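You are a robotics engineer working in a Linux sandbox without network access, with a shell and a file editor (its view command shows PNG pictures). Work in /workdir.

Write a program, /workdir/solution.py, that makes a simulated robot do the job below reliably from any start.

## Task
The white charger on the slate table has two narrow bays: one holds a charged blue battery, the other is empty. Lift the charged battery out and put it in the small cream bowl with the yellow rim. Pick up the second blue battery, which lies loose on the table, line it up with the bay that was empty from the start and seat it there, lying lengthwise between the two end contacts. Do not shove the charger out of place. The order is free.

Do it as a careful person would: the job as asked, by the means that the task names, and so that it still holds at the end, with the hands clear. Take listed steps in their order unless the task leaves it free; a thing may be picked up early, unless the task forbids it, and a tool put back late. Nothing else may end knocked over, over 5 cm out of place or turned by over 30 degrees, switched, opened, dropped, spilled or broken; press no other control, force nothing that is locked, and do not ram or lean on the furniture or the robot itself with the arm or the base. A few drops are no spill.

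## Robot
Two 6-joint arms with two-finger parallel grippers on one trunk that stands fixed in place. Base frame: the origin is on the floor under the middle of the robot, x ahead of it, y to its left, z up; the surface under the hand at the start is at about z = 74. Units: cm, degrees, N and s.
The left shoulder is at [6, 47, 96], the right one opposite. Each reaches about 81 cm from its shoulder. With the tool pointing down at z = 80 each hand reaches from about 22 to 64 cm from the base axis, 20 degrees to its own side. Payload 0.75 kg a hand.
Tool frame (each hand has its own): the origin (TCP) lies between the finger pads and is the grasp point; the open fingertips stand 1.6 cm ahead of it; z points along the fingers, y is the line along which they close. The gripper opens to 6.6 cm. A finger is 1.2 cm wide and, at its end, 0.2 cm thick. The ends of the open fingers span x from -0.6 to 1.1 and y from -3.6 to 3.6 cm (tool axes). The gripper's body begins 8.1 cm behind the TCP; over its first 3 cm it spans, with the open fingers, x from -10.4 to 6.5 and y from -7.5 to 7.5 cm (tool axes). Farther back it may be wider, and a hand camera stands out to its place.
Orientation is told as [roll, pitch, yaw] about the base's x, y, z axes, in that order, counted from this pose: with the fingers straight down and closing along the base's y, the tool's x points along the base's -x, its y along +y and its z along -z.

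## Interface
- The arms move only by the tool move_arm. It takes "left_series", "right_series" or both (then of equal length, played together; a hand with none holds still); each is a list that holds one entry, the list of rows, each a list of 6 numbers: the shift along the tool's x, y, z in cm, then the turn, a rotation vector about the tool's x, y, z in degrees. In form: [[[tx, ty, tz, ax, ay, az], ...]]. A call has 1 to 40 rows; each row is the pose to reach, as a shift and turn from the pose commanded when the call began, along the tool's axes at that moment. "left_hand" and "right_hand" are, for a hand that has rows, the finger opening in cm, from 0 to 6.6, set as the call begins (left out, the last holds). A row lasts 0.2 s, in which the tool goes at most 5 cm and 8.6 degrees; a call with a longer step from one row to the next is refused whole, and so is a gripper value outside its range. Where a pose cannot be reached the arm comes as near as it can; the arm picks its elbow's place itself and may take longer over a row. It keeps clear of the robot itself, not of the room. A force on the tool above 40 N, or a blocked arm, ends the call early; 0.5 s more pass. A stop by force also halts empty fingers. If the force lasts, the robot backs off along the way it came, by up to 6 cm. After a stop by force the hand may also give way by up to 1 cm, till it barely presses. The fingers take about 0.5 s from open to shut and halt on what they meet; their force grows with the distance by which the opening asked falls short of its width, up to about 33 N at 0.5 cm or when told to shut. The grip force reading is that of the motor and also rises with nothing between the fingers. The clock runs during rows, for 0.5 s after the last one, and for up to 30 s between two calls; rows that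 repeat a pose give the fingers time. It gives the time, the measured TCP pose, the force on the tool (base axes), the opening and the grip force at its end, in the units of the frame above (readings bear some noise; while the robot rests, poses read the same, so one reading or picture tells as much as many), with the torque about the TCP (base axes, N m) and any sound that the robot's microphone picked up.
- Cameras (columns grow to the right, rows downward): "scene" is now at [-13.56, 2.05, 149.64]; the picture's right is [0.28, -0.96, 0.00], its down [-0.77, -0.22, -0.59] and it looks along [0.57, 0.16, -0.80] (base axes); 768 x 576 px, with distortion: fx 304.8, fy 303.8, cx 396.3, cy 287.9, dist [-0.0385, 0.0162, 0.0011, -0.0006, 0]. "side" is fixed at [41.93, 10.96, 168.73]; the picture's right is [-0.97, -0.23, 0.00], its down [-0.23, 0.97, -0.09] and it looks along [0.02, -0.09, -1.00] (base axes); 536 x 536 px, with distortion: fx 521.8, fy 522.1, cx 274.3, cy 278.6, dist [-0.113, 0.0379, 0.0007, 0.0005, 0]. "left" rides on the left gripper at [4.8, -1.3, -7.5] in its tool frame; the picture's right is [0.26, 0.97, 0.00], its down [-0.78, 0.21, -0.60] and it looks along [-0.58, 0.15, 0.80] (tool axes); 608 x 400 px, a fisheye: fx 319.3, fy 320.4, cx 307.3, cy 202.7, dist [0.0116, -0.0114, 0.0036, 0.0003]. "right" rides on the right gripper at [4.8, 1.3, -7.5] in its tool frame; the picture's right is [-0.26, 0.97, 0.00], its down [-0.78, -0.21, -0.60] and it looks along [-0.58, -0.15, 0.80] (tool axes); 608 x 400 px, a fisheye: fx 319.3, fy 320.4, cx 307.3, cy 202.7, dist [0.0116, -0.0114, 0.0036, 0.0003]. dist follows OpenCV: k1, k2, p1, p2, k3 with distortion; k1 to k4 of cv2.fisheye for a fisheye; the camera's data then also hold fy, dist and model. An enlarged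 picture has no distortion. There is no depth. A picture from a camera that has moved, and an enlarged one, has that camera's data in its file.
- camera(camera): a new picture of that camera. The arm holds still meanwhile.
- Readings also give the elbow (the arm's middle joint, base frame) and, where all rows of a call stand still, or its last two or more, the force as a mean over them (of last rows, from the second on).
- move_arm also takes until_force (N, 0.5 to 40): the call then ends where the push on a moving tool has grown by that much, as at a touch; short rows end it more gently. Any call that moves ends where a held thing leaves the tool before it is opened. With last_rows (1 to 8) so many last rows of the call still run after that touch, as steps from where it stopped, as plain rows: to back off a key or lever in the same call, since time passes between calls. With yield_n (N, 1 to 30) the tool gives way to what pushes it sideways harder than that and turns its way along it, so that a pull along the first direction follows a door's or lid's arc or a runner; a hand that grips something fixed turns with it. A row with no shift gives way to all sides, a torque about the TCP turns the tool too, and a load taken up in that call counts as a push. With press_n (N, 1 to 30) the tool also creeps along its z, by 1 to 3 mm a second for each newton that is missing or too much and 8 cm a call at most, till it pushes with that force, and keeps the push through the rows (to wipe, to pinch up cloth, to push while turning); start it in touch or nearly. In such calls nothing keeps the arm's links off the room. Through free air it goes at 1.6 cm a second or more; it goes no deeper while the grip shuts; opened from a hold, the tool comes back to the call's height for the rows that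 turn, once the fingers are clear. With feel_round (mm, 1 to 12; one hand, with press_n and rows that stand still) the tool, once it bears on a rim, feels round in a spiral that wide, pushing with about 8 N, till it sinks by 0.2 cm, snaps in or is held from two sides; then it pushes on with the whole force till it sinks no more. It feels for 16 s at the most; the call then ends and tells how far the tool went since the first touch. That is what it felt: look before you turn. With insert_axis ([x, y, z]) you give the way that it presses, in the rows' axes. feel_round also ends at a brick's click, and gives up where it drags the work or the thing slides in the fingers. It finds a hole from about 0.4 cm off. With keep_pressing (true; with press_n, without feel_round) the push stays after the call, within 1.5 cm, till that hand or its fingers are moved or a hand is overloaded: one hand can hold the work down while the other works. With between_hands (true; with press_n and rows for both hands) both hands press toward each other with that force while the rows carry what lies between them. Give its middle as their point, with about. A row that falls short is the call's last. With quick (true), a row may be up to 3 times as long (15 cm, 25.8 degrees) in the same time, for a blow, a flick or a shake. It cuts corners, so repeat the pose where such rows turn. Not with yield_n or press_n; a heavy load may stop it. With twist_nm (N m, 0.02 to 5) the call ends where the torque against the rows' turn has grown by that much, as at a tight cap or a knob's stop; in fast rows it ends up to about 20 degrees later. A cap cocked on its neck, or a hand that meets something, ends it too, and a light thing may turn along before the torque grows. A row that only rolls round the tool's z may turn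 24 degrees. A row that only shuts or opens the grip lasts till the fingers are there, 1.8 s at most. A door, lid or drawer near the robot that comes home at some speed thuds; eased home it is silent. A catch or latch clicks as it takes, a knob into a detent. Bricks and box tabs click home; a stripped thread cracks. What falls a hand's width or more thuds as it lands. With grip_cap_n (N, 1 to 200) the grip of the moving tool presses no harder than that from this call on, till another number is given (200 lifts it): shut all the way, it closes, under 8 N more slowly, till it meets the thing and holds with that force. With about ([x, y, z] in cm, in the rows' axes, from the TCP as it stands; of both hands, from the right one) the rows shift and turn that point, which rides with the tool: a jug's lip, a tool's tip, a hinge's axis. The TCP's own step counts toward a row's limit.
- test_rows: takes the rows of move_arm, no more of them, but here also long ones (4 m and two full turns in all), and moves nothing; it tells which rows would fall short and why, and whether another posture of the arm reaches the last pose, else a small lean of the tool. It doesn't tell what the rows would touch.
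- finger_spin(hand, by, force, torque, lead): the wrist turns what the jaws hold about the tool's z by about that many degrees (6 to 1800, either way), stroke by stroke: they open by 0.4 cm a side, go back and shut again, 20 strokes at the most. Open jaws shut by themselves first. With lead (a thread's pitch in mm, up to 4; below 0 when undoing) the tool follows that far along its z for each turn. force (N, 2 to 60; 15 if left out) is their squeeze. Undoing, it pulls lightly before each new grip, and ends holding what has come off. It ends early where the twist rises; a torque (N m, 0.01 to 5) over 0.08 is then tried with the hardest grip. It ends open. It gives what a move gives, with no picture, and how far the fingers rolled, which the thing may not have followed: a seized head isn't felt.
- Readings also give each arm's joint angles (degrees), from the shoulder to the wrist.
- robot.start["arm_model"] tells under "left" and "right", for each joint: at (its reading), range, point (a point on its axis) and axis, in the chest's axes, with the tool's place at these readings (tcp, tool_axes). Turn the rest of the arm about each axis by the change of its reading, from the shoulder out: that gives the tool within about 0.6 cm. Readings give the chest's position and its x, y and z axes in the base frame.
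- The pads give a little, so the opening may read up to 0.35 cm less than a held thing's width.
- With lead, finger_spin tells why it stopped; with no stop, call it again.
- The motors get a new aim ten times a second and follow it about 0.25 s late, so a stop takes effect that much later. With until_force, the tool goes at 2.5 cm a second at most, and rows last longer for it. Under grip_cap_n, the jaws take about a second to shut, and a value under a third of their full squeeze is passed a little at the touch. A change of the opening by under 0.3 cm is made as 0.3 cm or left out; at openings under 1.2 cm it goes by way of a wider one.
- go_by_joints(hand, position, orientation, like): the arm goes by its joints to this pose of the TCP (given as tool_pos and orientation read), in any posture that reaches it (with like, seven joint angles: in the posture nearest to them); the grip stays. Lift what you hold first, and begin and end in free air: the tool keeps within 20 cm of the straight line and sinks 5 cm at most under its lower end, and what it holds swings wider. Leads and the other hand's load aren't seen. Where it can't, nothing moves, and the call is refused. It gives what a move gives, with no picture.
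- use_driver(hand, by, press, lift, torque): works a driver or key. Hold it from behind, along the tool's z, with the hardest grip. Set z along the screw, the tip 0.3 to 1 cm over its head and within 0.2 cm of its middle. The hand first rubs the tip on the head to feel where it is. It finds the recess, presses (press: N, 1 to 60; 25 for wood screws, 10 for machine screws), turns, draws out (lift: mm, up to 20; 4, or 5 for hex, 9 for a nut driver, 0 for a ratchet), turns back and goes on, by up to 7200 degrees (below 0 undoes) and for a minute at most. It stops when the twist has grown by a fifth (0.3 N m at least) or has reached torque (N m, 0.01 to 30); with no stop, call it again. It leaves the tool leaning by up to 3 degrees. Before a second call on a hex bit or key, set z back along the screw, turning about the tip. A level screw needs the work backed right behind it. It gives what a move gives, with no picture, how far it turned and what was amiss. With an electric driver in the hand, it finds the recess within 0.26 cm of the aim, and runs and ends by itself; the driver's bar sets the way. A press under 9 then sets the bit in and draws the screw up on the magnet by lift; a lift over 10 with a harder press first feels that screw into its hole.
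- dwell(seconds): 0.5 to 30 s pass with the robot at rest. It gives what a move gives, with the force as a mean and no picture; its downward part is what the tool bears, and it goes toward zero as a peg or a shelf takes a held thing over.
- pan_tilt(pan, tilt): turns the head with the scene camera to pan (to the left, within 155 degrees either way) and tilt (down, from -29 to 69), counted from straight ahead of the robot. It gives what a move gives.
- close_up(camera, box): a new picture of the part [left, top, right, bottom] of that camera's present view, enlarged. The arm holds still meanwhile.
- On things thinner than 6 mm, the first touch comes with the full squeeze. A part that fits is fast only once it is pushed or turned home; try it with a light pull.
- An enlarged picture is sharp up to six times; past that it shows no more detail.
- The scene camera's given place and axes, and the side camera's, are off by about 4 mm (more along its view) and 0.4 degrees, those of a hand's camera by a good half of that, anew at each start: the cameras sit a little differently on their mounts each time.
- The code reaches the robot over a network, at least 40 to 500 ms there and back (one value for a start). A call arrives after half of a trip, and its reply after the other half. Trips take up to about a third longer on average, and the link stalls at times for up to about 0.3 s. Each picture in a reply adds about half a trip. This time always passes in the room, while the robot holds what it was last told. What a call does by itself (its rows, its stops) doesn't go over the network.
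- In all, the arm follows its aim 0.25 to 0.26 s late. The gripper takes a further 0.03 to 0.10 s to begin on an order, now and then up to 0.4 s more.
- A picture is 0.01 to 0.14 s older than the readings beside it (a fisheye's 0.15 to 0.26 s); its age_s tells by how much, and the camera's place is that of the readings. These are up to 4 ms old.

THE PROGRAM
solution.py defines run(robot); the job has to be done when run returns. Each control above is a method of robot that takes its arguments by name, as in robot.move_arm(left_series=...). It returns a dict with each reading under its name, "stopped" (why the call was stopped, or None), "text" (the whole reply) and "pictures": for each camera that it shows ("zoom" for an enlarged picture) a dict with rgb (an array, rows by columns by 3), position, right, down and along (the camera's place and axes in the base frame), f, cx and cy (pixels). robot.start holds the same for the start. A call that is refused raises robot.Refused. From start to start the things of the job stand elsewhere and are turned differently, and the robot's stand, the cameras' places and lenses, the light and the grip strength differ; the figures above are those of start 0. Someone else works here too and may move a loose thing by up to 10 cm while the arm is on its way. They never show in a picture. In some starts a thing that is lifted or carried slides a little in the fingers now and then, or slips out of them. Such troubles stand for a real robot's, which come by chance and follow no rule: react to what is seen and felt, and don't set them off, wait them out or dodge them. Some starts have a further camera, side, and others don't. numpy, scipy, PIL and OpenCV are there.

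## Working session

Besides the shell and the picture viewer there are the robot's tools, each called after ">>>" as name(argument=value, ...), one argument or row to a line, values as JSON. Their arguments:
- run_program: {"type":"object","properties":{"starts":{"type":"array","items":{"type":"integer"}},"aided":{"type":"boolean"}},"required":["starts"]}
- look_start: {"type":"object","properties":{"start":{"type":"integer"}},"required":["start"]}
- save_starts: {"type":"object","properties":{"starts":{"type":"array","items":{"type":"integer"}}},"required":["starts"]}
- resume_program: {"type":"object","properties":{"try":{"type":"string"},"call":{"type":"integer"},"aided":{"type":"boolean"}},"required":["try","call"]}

Start 0 reads:
time_s: 0.0
left_tool_pos: [33.5, 11.44, 103.37]
left_orientation: [0.6, 0.5, 0.0]
left_ft_force: [0.2, -0.9, 0.7]
left_moment: [0.02, 0.01, -0.02]
left_opening: 6.6
left_finger_force: 0.1
left_joint angles: [52.3, 18.6, 0.0, 69.8, 0.1, 92.4, 52.2]
left_elbow: [15.3, 35.0, 122.5]
right_tool_pos: [33.77, -10.46, 103.76]
right_orientation: [-0.6, 0.6, 0.1]
right_ft_force: [-0.2, -0.4, -0.8]
right_moment: [0.01, -0.04, -0.01]
right_opening: 6.6
right_finger_force: 0.1
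right_joint angles: [52.7, 20.9, 0.0, 65.6, 0.2, 94.4, 52.6]
right_elbow: [15.9, -34.1, 121.89]
chest position: [-0.02, 0.02, 96.01]
chest axes: [[1.0, 0.0, 0.0], [0.0, 1.0, 0.0], [0.0, 0.0, 1.0]]
head pan, tilt: [16.1, 53.6]
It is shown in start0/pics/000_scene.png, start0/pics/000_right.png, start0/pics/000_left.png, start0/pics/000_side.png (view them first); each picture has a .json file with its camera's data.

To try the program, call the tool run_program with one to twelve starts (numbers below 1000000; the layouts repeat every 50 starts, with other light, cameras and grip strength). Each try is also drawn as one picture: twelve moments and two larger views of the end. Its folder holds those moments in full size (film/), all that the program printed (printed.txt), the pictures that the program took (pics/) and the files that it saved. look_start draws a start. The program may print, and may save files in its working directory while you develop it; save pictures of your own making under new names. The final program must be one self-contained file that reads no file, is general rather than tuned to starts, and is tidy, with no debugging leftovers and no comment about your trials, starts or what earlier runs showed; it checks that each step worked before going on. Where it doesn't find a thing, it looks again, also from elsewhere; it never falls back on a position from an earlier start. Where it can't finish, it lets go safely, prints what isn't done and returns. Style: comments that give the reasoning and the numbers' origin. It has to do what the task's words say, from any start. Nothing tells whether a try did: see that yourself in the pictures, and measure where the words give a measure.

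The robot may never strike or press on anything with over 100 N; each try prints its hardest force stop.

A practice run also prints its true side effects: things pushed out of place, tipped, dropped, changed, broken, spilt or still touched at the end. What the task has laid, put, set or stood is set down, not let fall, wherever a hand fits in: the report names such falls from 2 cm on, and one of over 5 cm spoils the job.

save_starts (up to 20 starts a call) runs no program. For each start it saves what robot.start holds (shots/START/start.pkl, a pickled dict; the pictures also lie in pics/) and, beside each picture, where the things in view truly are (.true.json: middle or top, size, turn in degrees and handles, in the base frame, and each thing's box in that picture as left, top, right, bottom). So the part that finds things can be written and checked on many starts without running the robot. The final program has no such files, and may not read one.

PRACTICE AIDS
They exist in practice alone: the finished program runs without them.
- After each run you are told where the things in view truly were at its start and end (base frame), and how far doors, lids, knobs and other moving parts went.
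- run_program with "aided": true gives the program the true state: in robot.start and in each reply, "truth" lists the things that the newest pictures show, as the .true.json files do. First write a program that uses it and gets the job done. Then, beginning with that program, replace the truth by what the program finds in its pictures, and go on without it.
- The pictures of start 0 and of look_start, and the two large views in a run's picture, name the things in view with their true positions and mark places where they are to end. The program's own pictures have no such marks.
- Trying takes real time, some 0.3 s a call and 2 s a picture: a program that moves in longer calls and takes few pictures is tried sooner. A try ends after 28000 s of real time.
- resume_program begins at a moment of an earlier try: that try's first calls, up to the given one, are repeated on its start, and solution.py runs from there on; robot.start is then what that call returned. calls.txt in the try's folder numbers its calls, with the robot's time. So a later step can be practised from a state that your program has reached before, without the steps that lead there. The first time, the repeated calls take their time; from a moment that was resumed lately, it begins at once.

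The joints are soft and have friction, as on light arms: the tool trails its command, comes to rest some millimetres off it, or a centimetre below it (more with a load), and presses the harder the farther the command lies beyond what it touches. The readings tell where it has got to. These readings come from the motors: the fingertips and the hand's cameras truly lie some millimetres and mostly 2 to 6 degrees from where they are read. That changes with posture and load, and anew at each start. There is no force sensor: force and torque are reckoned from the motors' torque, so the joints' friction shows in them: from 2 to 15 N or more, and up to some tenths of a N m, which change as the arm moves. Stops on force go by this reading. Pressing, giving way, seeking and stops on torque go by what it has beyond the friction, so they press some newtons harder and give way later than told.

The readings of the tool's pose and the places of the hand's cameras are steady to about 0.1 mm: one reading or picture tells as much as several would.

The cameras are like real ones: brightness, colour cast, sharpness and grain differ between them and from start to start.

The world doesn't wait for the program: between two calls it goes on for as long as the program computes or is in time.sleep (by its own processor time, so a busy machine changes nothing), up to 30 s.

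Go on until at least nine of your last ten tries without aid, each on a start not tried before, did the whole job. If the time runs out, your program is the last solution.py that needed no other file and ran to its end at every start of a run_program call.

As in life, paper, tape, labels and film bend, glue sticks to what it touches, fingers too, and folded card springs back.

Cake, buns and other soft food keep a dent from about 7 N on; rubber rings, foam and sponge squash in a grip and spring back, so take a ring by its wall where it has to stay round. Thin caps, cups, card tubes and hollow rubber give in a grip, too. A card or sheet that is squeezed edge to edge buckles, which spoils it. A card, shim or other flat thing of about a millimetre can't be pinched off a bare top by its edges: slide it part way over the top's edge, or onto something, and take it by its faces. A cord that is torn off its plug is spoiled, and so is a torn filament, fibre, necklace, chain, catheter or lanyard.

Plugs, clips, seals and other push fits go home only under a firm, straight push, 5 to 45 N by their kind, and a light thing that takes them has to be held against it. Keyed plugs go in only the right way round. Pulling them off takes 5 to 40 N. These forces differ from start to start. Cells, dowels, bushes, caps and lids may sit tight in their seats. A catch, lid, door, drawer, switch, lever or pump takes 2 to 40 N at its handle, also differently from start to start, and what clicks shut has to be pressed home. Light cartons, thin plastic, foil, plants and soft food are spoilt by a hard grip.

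```bash
cd /workdir; ls -laR . | head -50; cat start0/pics/*.json; nproc; free -g; python3 -c "import cv2, scipy, numpy, PIL; print(cv2.__version__, scipy.__version__, numpy.__version__, PIL.__version__)"; pip list 2>/dev/null
```

```text
.:
total 16
drwxr-xr-x  4 agent agent 4096 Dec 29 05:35 .
drwxr-xr-x 22 root  root  4096 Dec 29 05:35 ..
drwxr-xr-x  2 agent agent 4096 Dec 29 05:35 pics
drwxr-xr-x  3 agent agent 4096 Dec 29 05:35 start0

./pics:
total 8
drwxr-xr-x 2 agent agent 4096 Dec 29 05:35 .
drwxr-xr-x 4 agent agent 4096 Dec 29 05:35 ..

./start0:
total 12
drwxr-xr-x 3 agent agent 4096 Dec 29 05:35 .
drwxr-xr-x 4 agent agent 4096 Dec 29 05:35 ..
drwxr-xr-x 2 agent agent 4096 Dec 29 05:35 pics

./start0/pics:
total 1608
drwxr-xr-x 2 agent agent   4096 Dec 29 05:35 .
drwxr-xr-x 3 agent agent   4096 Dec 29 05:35 ..
-rw-r--r-- 1 agent agent    270 Jan  1  1970 000_left.json
-rw-r--r-- 1 agent agent 310674 Jan  1  1970 000_left.png
-rw-r--r-- 1 agent agent    274 Jan  1  1970 000_right.json
-rw-r--r-- 1 agent agent 308704 Jan  1  1970 000_right.png
-rw-r--r-- 1 agent agent    273 Jan  1  1970 000_scene.json
-rw-r--r-- 1 agent agent 589788 Jan  1  1970 000_scene.png
-rw-r--r-- 1 agent agent    273 Jan  1  1970 000_side.json
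-rw-r--r-- 1 agent agent 407637 Jan  1  1970 000_side.png
{"position": [28.8, 10.12, 110.94], "right": [-0.2546, 0.967, 0.0115], "down": [0.7819, 0.1989, 0.5908], "along": [0.5689, 0.1594, -0.8068], "f": 319.3, "cx": 307.3, "cy": 202.7, "fy": 320.4, "dist": [0.0116, -0.0114, 0.0036, 0.0003], "model": "fisheye", "age_s": 0.231}{"position": [29.14, -9.08, 111.29], "right": [0.2551, 0.9668, -0.0137], "down": [0.7829, -0.1982, 0.5897], "along": [0.5673, -0.1612, -0.8076], "f": 319.3, "cx": 307.3, "cy": 202.7, "fy": 320.4, "dist": [0.0116, -0.0114, 0.0036, 0.0003], "model": "fisheye", "age_s": 0.217}{"position": [-13.56, 2.05, 149.64], "right": [0.2765, -0.961, 0.0], "down": [-0.7734, -0.2225, -0.5936], "along": [0.5705, 0.1642, -0.8047], "f": 304.8, "cx": 396.3, "cy": 287.9, "fy": 303.8, "dist": [-0.0385, 0.0162, 0.0011, -0.0006, 0], "model": "radial", "age_s": 0.04}{"position": [41.93, 10.96, 168.73], "right": [-0.973, -0.2308, 0.0], "down": [-0.2298, 0.9689, -0.0919], "along": [0.0212, -0.0894, -0.9958], "f": 521.8, "cx": 274.3, "cy": 278.6, "fy": 522.1, "dist": [-0.113, 0.0379, 0.0007, 0.0005, 0], "model": "radial", "age_s": 0.029}2
               total        used        free      shared  buff/cache   available
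Mem:               3           0           3           0           0           3
Swap:              0           0           0
4.12.0 1.16.1 2.3.5 12.3.0
```

View /workdir/start0/pics/000_scene.png

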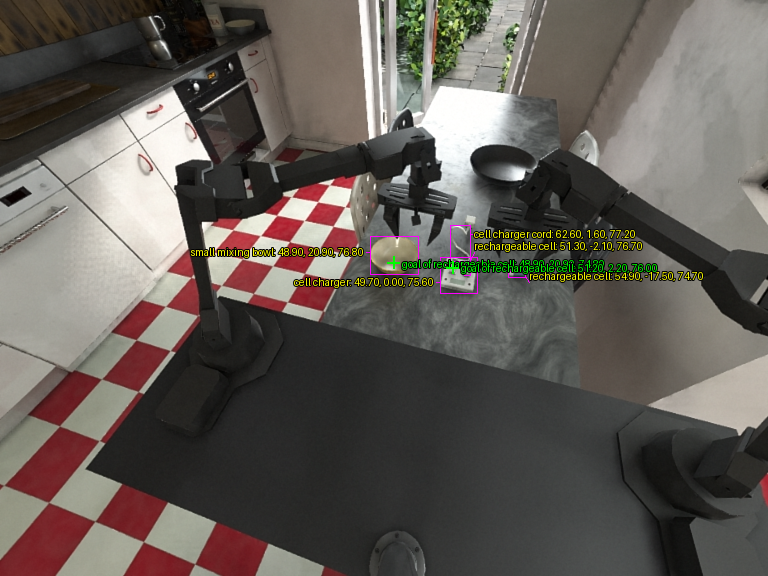

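View /workdir/start0/pics/000_right.png

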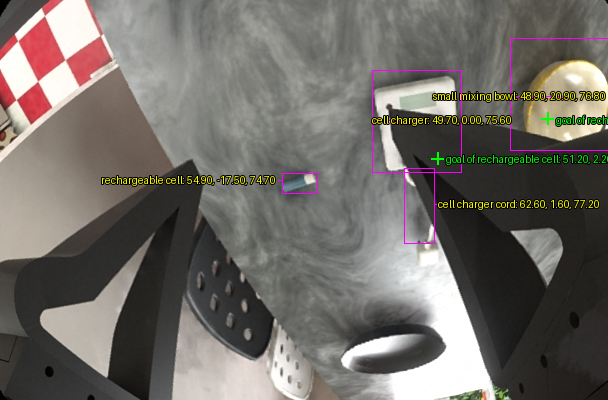

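View /workdir/start0/pics/000_left.png

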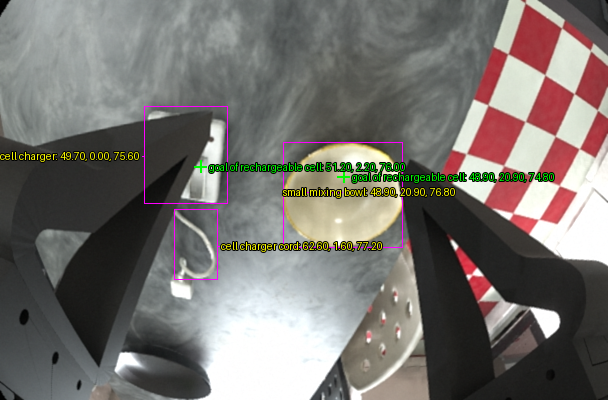

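View /workdir/start0/pics/000_side.png

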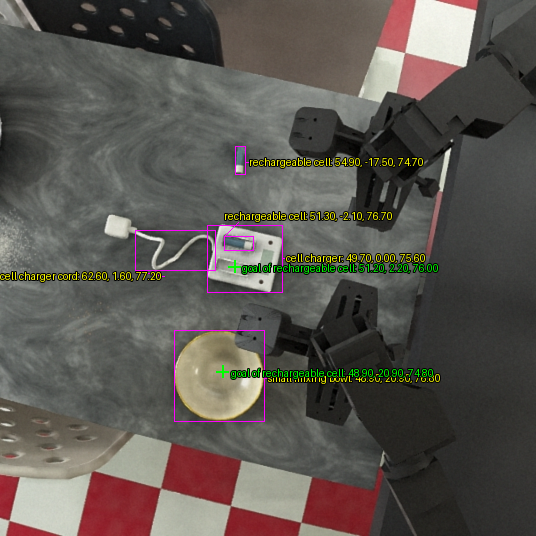

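>>> save_starts(
  starts=[0,1,2,3,4,5,6,7,8,9,10,11,12,13,14,15,16,17,18,19],
)

```text
shots/0: start.pkl, pics/000_scene.true.json, pics/000_right.true.json, pics/000_left.true.json, pics/000_side.true.json
shots/1: start.pkl, pics/000_scene.true.json, pics/000_right.true.json, pics/000_left.true.json, pics/000_side.true.json
shots/2: start.pkl, pics/000_scene.true.json, pics/000_right.true.json, pics/000_left.true.json, pics/000_side.true.json
shots/3: start.pkl, pics/000_scene.true.json, pics/000_right.true.json, pics/000_left.true.json, pics/000_side.true.json
shots/4: start.pkl, pics/000_scene.true.json, pics/000_right.true.json, pics/000_left.true.json, pics/000_side.true.json
shots/5: start.pkl, pics/000_scene.true.json, pics/000_right.true.json, pics/000_left.true.json, pics/000_side.true.json
shots/6: start.pkl, pics/000_scene.true.json, pics/000_right.true.json, pics/000_left.true.json, pics/000_side.true.json
shots/7: start.pkl, pics/000_scene.true.json, pics/000_right.true.json, pics/000_left.true.json, pics/000_side.true.json
shots/8: start.pkl, pics/000_scene.true.json, pics/000_right.true.json, pics/000_left.true.json, pics/000_side.true.json
shots/9: start.pkl, pics/000_scene.true.json, pics/000_right.true.json, pics/000_left.true.json, pics/000_side.true.json
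shots/10: start.pkl, pics/000_scene.true.json, pics/000_right.true.json, pics/000_left.true.json, pics/000_side.true.json
shots/11: start.pkl, pics/000_scene.true.json, pics/000_right.true.json, pics/000_left.true.json, pics/000_side.true.json
shots/12: start.pkl, pics/000_scene.true.json, pics/000_right.true.json, pics/000_left.true.json, pics/000_side.true.json
shots/13: start.pkl, pics/000_scene.true.json, pics/000_right.true.json, pics/000_left.true.json, pics/000_side.true.json
shots/14: start.pkl, pics/000_scene.true.json, pics/000_right.true.json, pics/000_left.true.json, pics/000_side.true.json
shots/15: start.pkl, pics/000_scene.true.json, pics/000_right.true.json, pics/000_left.true.json, pics/000_side.true.json
shots/16: start.pkl, pics/000_scene.true.json, pics/000_right.true.json, pics/000_left.true.json, pics/000_side.true.json
shots/17: start.pkl, pics/000_scene.true.json, pics/000_right.true.json, pics/000_left.true.json, pics/000_side.true.json
shots/18: start.pkl, pics/000_scene.true.json, pics/000_right.true.json, pics/000_left.true.json, pics/000_side.true.json
shots/19: start.pkl, pics/000_scene.true.json, pics/000_right.true.json, pics/000_left.true.json, pics/000_side.true.json
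```

```bash
cd /workdir; ls -R shots/0 shots/1; cat shots/0/pics/000_side.true.json; echo; python3 -c "
import pickle, numpy as np
d=pickle.load(open('shots/0/start.pkl','rb'))
def show(d,ind=0):
    for k,v in d.items():
        if isinstance(v,dict): print(' '*ind+k+':'); show(v,ind+2)
        elif isinstance(v,np.ndarray): print(' '*ind+k, v.shape, v.dtype, v if v.size<10 else '')
        else: print(' '*ind+k, repr(v))
show(d)
"
```

```text
shots/0:
pics
start.pkl

shots/0/pics:
000_left.json
000_left.png
000_left.true.json
000_right.json
000_right.png
000_right.true.json
000_scene.json
000_scene.png
000_scene.true.json
000_side.json
000_side.png
000_side.true.json

shots/1:
pics
start.pkl

shots/1/pics:
000_left.json
000_left.png
000_left.true.json
000_right.json
000_right.png
000_right.true.json
000_scene.json
000_scene.png
000_scene.true.json
000_side.json
000_side.png
000_side.true.json
{"time_s": 0.0, "things": [{"name": "rechargeable cell", "centre": [51.3, -2.1, 76.7], "size": [1.4, 4.9, 1.4], "yaw": -90.0, "tilt": 9, "foot_top_z": [75.9, 77.5], "box": [224, 236, 253, 250]}, {"name": "small mixing bowl", "centre": [48.9, 20.9, 76.8], "size": [15.0, 15.0, 5.6], "yaw": -68.0, "tilt": 0, "foot_top_z": [74.0, 79.6], "box": [174, 330, 264, 421]}, {"name": "rechargeable cell", "centre": [54.9, -17.5, 74.7], "size": [1.4, 4.9, 1.4], "yaw": -171.0, "tilt": 0, "foot_top_z": [74.0, 75.4], "box": [235, 146, 245, 174]}, {"name": "left charger bay", "top": [51.2, 2.2, 76.0], "size": [1.7, 5.3], "yaw": -90.0}, {"name": "cell charger", "centre": [49.7, 0.0, 75.6], "size": [10.0, 11.7, 3.2], "yaw": -90.0, "tilt": 0, "foot_top_z": [74.0, 77.2], "box": [207, 225, 282, 292]}, {"name": "cell charger cord", "centre": [62.6, 1.6, 77.2], "corners": [[69.9, 0.0, 77.2], [64.0, 5.6,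 78.9], [55.5, 0.0, 75.0], [56.3, -1.9, 74.5]], "top_z": 82.0, "box": [135, 230, 215, 270]}]}
stopped None
text 'time_s: 0.0\nleft_tool_pos: [33.5, 11.44, 103.37]\nleft_orientation: [0.6, 0.5, 0.0]\nleft_ft_force: [0.2, -0.9, 0.7]\nleft_moment: [0.02, 0.01, -0.02]\nleft_opening: 6.6\nleft_finger_force: 0.1\nleft_joint angles: [52.3, 18.6, 0.0, 69.8, 0.1, 92.4, 52.2]\nleft_elbow: [15.3, 35.0, 122.5]\nright_tool_pos: [33.77, -10.46, 103.76]\nright_orientation: [-0.6, 0.6, 0.1]\nright_ft_force: [-0.2, -0.4, -0.8]\nright_moment: [0.01, -0.04, -0.01]\nright_opening: 6.6\nright_finger_force: 0.1\nright_joint angles: [52.7, 20.9, 0.0, 65.6, 0.2, 94.4, 52.6]\nright_elbow: [15.9, -34.1, 121.89]\nchest position: [-0.02, 0.02, 96.01]\nchest axes: [[1.0, 0.0, 0.0], [0.0, 1.0, 0.0], [0.0, 0.0, 1.0]]\nhead pan, tilt: [16.1, 53.6]'
time_s 0.0
left_tool_pos [33.5, 11.44, 103.37]
left_orientation [0.6, 0.5, 0.0]
left_ft_force [0.2, -0.9, 0.7]
left_moment [0.02, 0.01, -0.02]
left_opening 6.6
left_finger_force 0.1
left_joint angles [52.3, 18.6, 0.0, 69.8, 0.1, 92.4, 52.2]
left_elbow [15.3, 35.0, 122.5]
right_tool_pos [33.77, -10.46, 103.76]
right_orientation [-0.6, 0.6, 0.1]
right_ft_force [-0.2, -0.4, -0.8]
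right_moment [0.01, -0.04, -0.01]
right_opening 6.6
right_finger_force 0.1
right_joint angles [52.7, 20.9, 0.0, 65.6, 0.2, 94.4, 52.6]
right_elbow [15.9, -34.1, 121.89]
chest position [-0.02, 0.02, 96.01]
chest axes [[1.0, 0.0, 0.0], [0.0, 1.0, 0.0], [0.0, 0.0, 1.0]]
head pan, tilt [16.1, 53.6]
pictures:
  scene:
    position (3,) float64 [-13.56   2.05 149.64]
    right (3,) float64 [ 0.2765 -0.961   0.    ]
    down (3,) float64 [-0.7734 -0.2225 -0.5936]
    along (3,) float64 [ 0.5705  0.1642 -0.8047]
    f 304.8
    cx 396.3
    cy 287.9
    fy 303.8
    dist (5,) float64 [-0.0385  0.0162  0.0011 -0.0006  0.    ]
    model 'radial'
    age_s 0.04
    rgb (576, 768, 3) uint8 
  right:
    position (3,) float64 [ 29.14  -9.08 111.29]
    right (3,) float64 [ 0.2551  0.9668 -0.0137]
    down (3,) float64 [ 0.7829 -0.1982  0.5897]
    along (3,) float64 [ 0.5673 -0.1612 -0.8076]
    f 319.3
    cx 307.3
    cy 202.7
    fy 320.4
    dist (4,) float64 [ 0.0116 -0.0114  0.0036  0.0003]
    model 'fisheye'
    age_s 0.217
    rgb (400, 608, 3) uint8 
  left:
    position (3,) float64 [ 28.8   10.12 110.94]
    right (3,) float64 [-0.2546  0.967   0.0115]
    down (3,) float64 [0.7819 0.1989 0.5908]
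    along (3,) float64 [ 0.5689  0.1594 -0.8068]
    f 319.3
    cx 307.3
    cy 202.7
    fy 320.4
    dist (4,) float64 [ 0.0116 -0.0114  0.0036  0.0003]
    model 'fisheye'
    age_s 0.231
    rgb (400, 608, 3) uint8 
  side:
    position (3,) float64 [ 41.93  10.96 168.73]
    right (3,) float64 [-0.973  -0.2308  0.    ]
    down (3,) float64 [-0.2298  0.9689 -0.0919]
    along (3,) float64 [ 0.0212 -0.0894 -0.9958]
    f 521.8
    cx 274.3
    cy 278.6
    fy 522.1
    dist (5,) float64 [-0.113   0.0379  0.0007  0.0005  0.    ]
    model 'radial'
    age_s 0.029
    rgb (536, 536, 3) uint8 
arm_model:
  left:
    at [52.25, 18.64, 0.0, 69.79, 0.13, 92.37, 52.2]
    range [[-175.0, 175.0], [-104.0, 70.0], [0.0, 0.0], [2.0, 178.0], [-175.0, 175.0], [-105.0, 126.0], [-175.0, 175.0]]
    point [[6.0, 47.0, -4.8], [6.0, 47.0, 0.0], [6.0, 47.0, 0.0], [15.32, 34.96, 26.52], [27.56, 19.15, 27.07], [33.68, 11.24, 27.34], [33.58, 11.34, 16.87]]
    axis [[0.0, 0.0, -1.0], [0.7907, 0.6122, 0.0], [0.0, 0.0, 0.0], [0.7907, 0.6122, 0.0], [-0.6119, 0.7904, -0.0274], [0.7908, 0.6121, -0.0022], [0.0103, -0.0097, 0.9999]]
    slides [False, False, False, False, False, False, False]
    tcp [33.49, 11.44, 7.37]
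    tool_axes [[-1.0, 0.0003, 0.0095], [0.0003, 1.0, 0.0097], [-0.0095, 0.0097, -0.9999]]
  right:
    at [52.68, 20.88, 0.0, 65.63, 0.18, 94.38, 52.56]
    range [[-175.0, 175.0], [-104.0, 70.0], [0.0, 0.0], [2.0, 178.0], [-175.0, 175.0], [-105.0, 126.0], [-175.0, 175.0]]
    point [[6.0, -47.0, -4.81], [6.0, -47.0, 0.0], [6.0, -47.0, 0.0], [15.85, -34.07, 25.91], [27.95, -18.2, 27.13], [34.01, -10.26, 27.74], [33.88, -10.37, 17.26]]
    axis [[0.0, 0.0, 1.0], [-0.7953, 0.6062, 0.0], [0.0, 0.0, 0.0], [-0.7953, 0.6062, 0.0], [0.6051, 0.7938, 0.0609], [-0.7954, 0.606, 0.0031], [-0.0119, -0.0104, -0.9999]]
    slides [False, False, False, False, False, False, False]
    tcp [33.78, -10.47, 7.77]
    tool_axes [[-0.9999, -0.0015, 0.0111], [-0.0016, 0.9999, -0.0104], [-0.0111, -0.0104, -0.9999]]
```

>>> save_starts(
  starts=[20,21,22,23,24,25,26,27,28,29,30,31,32,33,34,35,36,37,38,39],
)

```text
shots/20: start.pkl, pics/000_scene.true.json, pics/000_right.true.json, pics/000_left.true.json, pics/000_side.true.json
shots/21: start.pkl, pics/000_scene.true.json, pics/000_right.true.json, pics/000_left.true.json, pics/000_side.true.json
shots/22: start.pkl, pics/000_scene.true.json, pics/000_right.true.json, pics/000_left.true.json, pics/000_side.true.json
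shots/23: start.pkl, pics/000_scene.true.json, pics/000_right.true.json, pics/000_left.true.json, pics/000_side.true.json
shots/24: start.pkl, pics/000_scene.true.json, pics/000_right.true.json, pics/000_left.true.json, pics/000_side.true.json
shots/25: start.pkl, pics/000_scene.true.json, pics/000_right.true.json, pics/000_left.true.json, pics/000_side.true.json
shots/26: start.pkl, pics/000_scene.true.json, pics/000_right.true.json, pics/000_left.true.json, pics/000_side.true.json
shots/27: start.pkl, pics/000_scene.true.json, pics/000_right.true.json, pics/000_left.true.json, pics/000_side.true.json
shots/28: start.pkl, pics/000_scene.true.json, pics/000_right.true.json, pics/000_left.true.json, pics/000_side.true.json
shots/29: start.pkl, pics/000_scene.true.json, pics/000_right.true.json, pics/000_left.true.json, pics/000_side.true.json
shots/30: start.pkl, pics/000_scene.true.json, pics/000_right.true.json, pics/000_left.true.json, pics/000_side.true.json
shots/31: start.pkl, pics/000_scene.true.json, pics/000_right.true.json, pics/000_left.true.json, pics/000_side.true.json
shots/32: start.pkl, pics/000_scene.true.json, pics/000_right.true.json, pics/000_left.true.json, pics/000_side.true.json
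shots/33: start.pkl, pics/000_scene.true.json, pics/000_right.true.json, pics/000_left.true.json, pics/000_side.true.json
shots/34: start.pkl, pics/000_scene.true.json, pics/000_right.true.json, pics/000_left.true.json, pics/000_side.true.json
shots/35: start.pkl, pics/000_scene.true.json, pics/000_right.true.json, pics/000_left.true.json, pics/000_side.true.json
shots/36: start.pkl, pics/000_scene.true.json, pics/000_right.true.json, pics/000_left.true.json, pics/000_side.true.json
shots/37: start.pkl, pics/000_scene.true.json, pics/000_right.true.json, pics/000_left.true.json, pics/000_side.true.json
shots/38: start.pkl, pics/000_scene.true.json, pics/000_right.true.json, pics/000_left.true.json, pics/000_side.true.json
shots/39: start.pkl, pics/000_scene.true.json, pics/000_right.true.json, pics/000_left.true.json, pics/000_side.true.json
```

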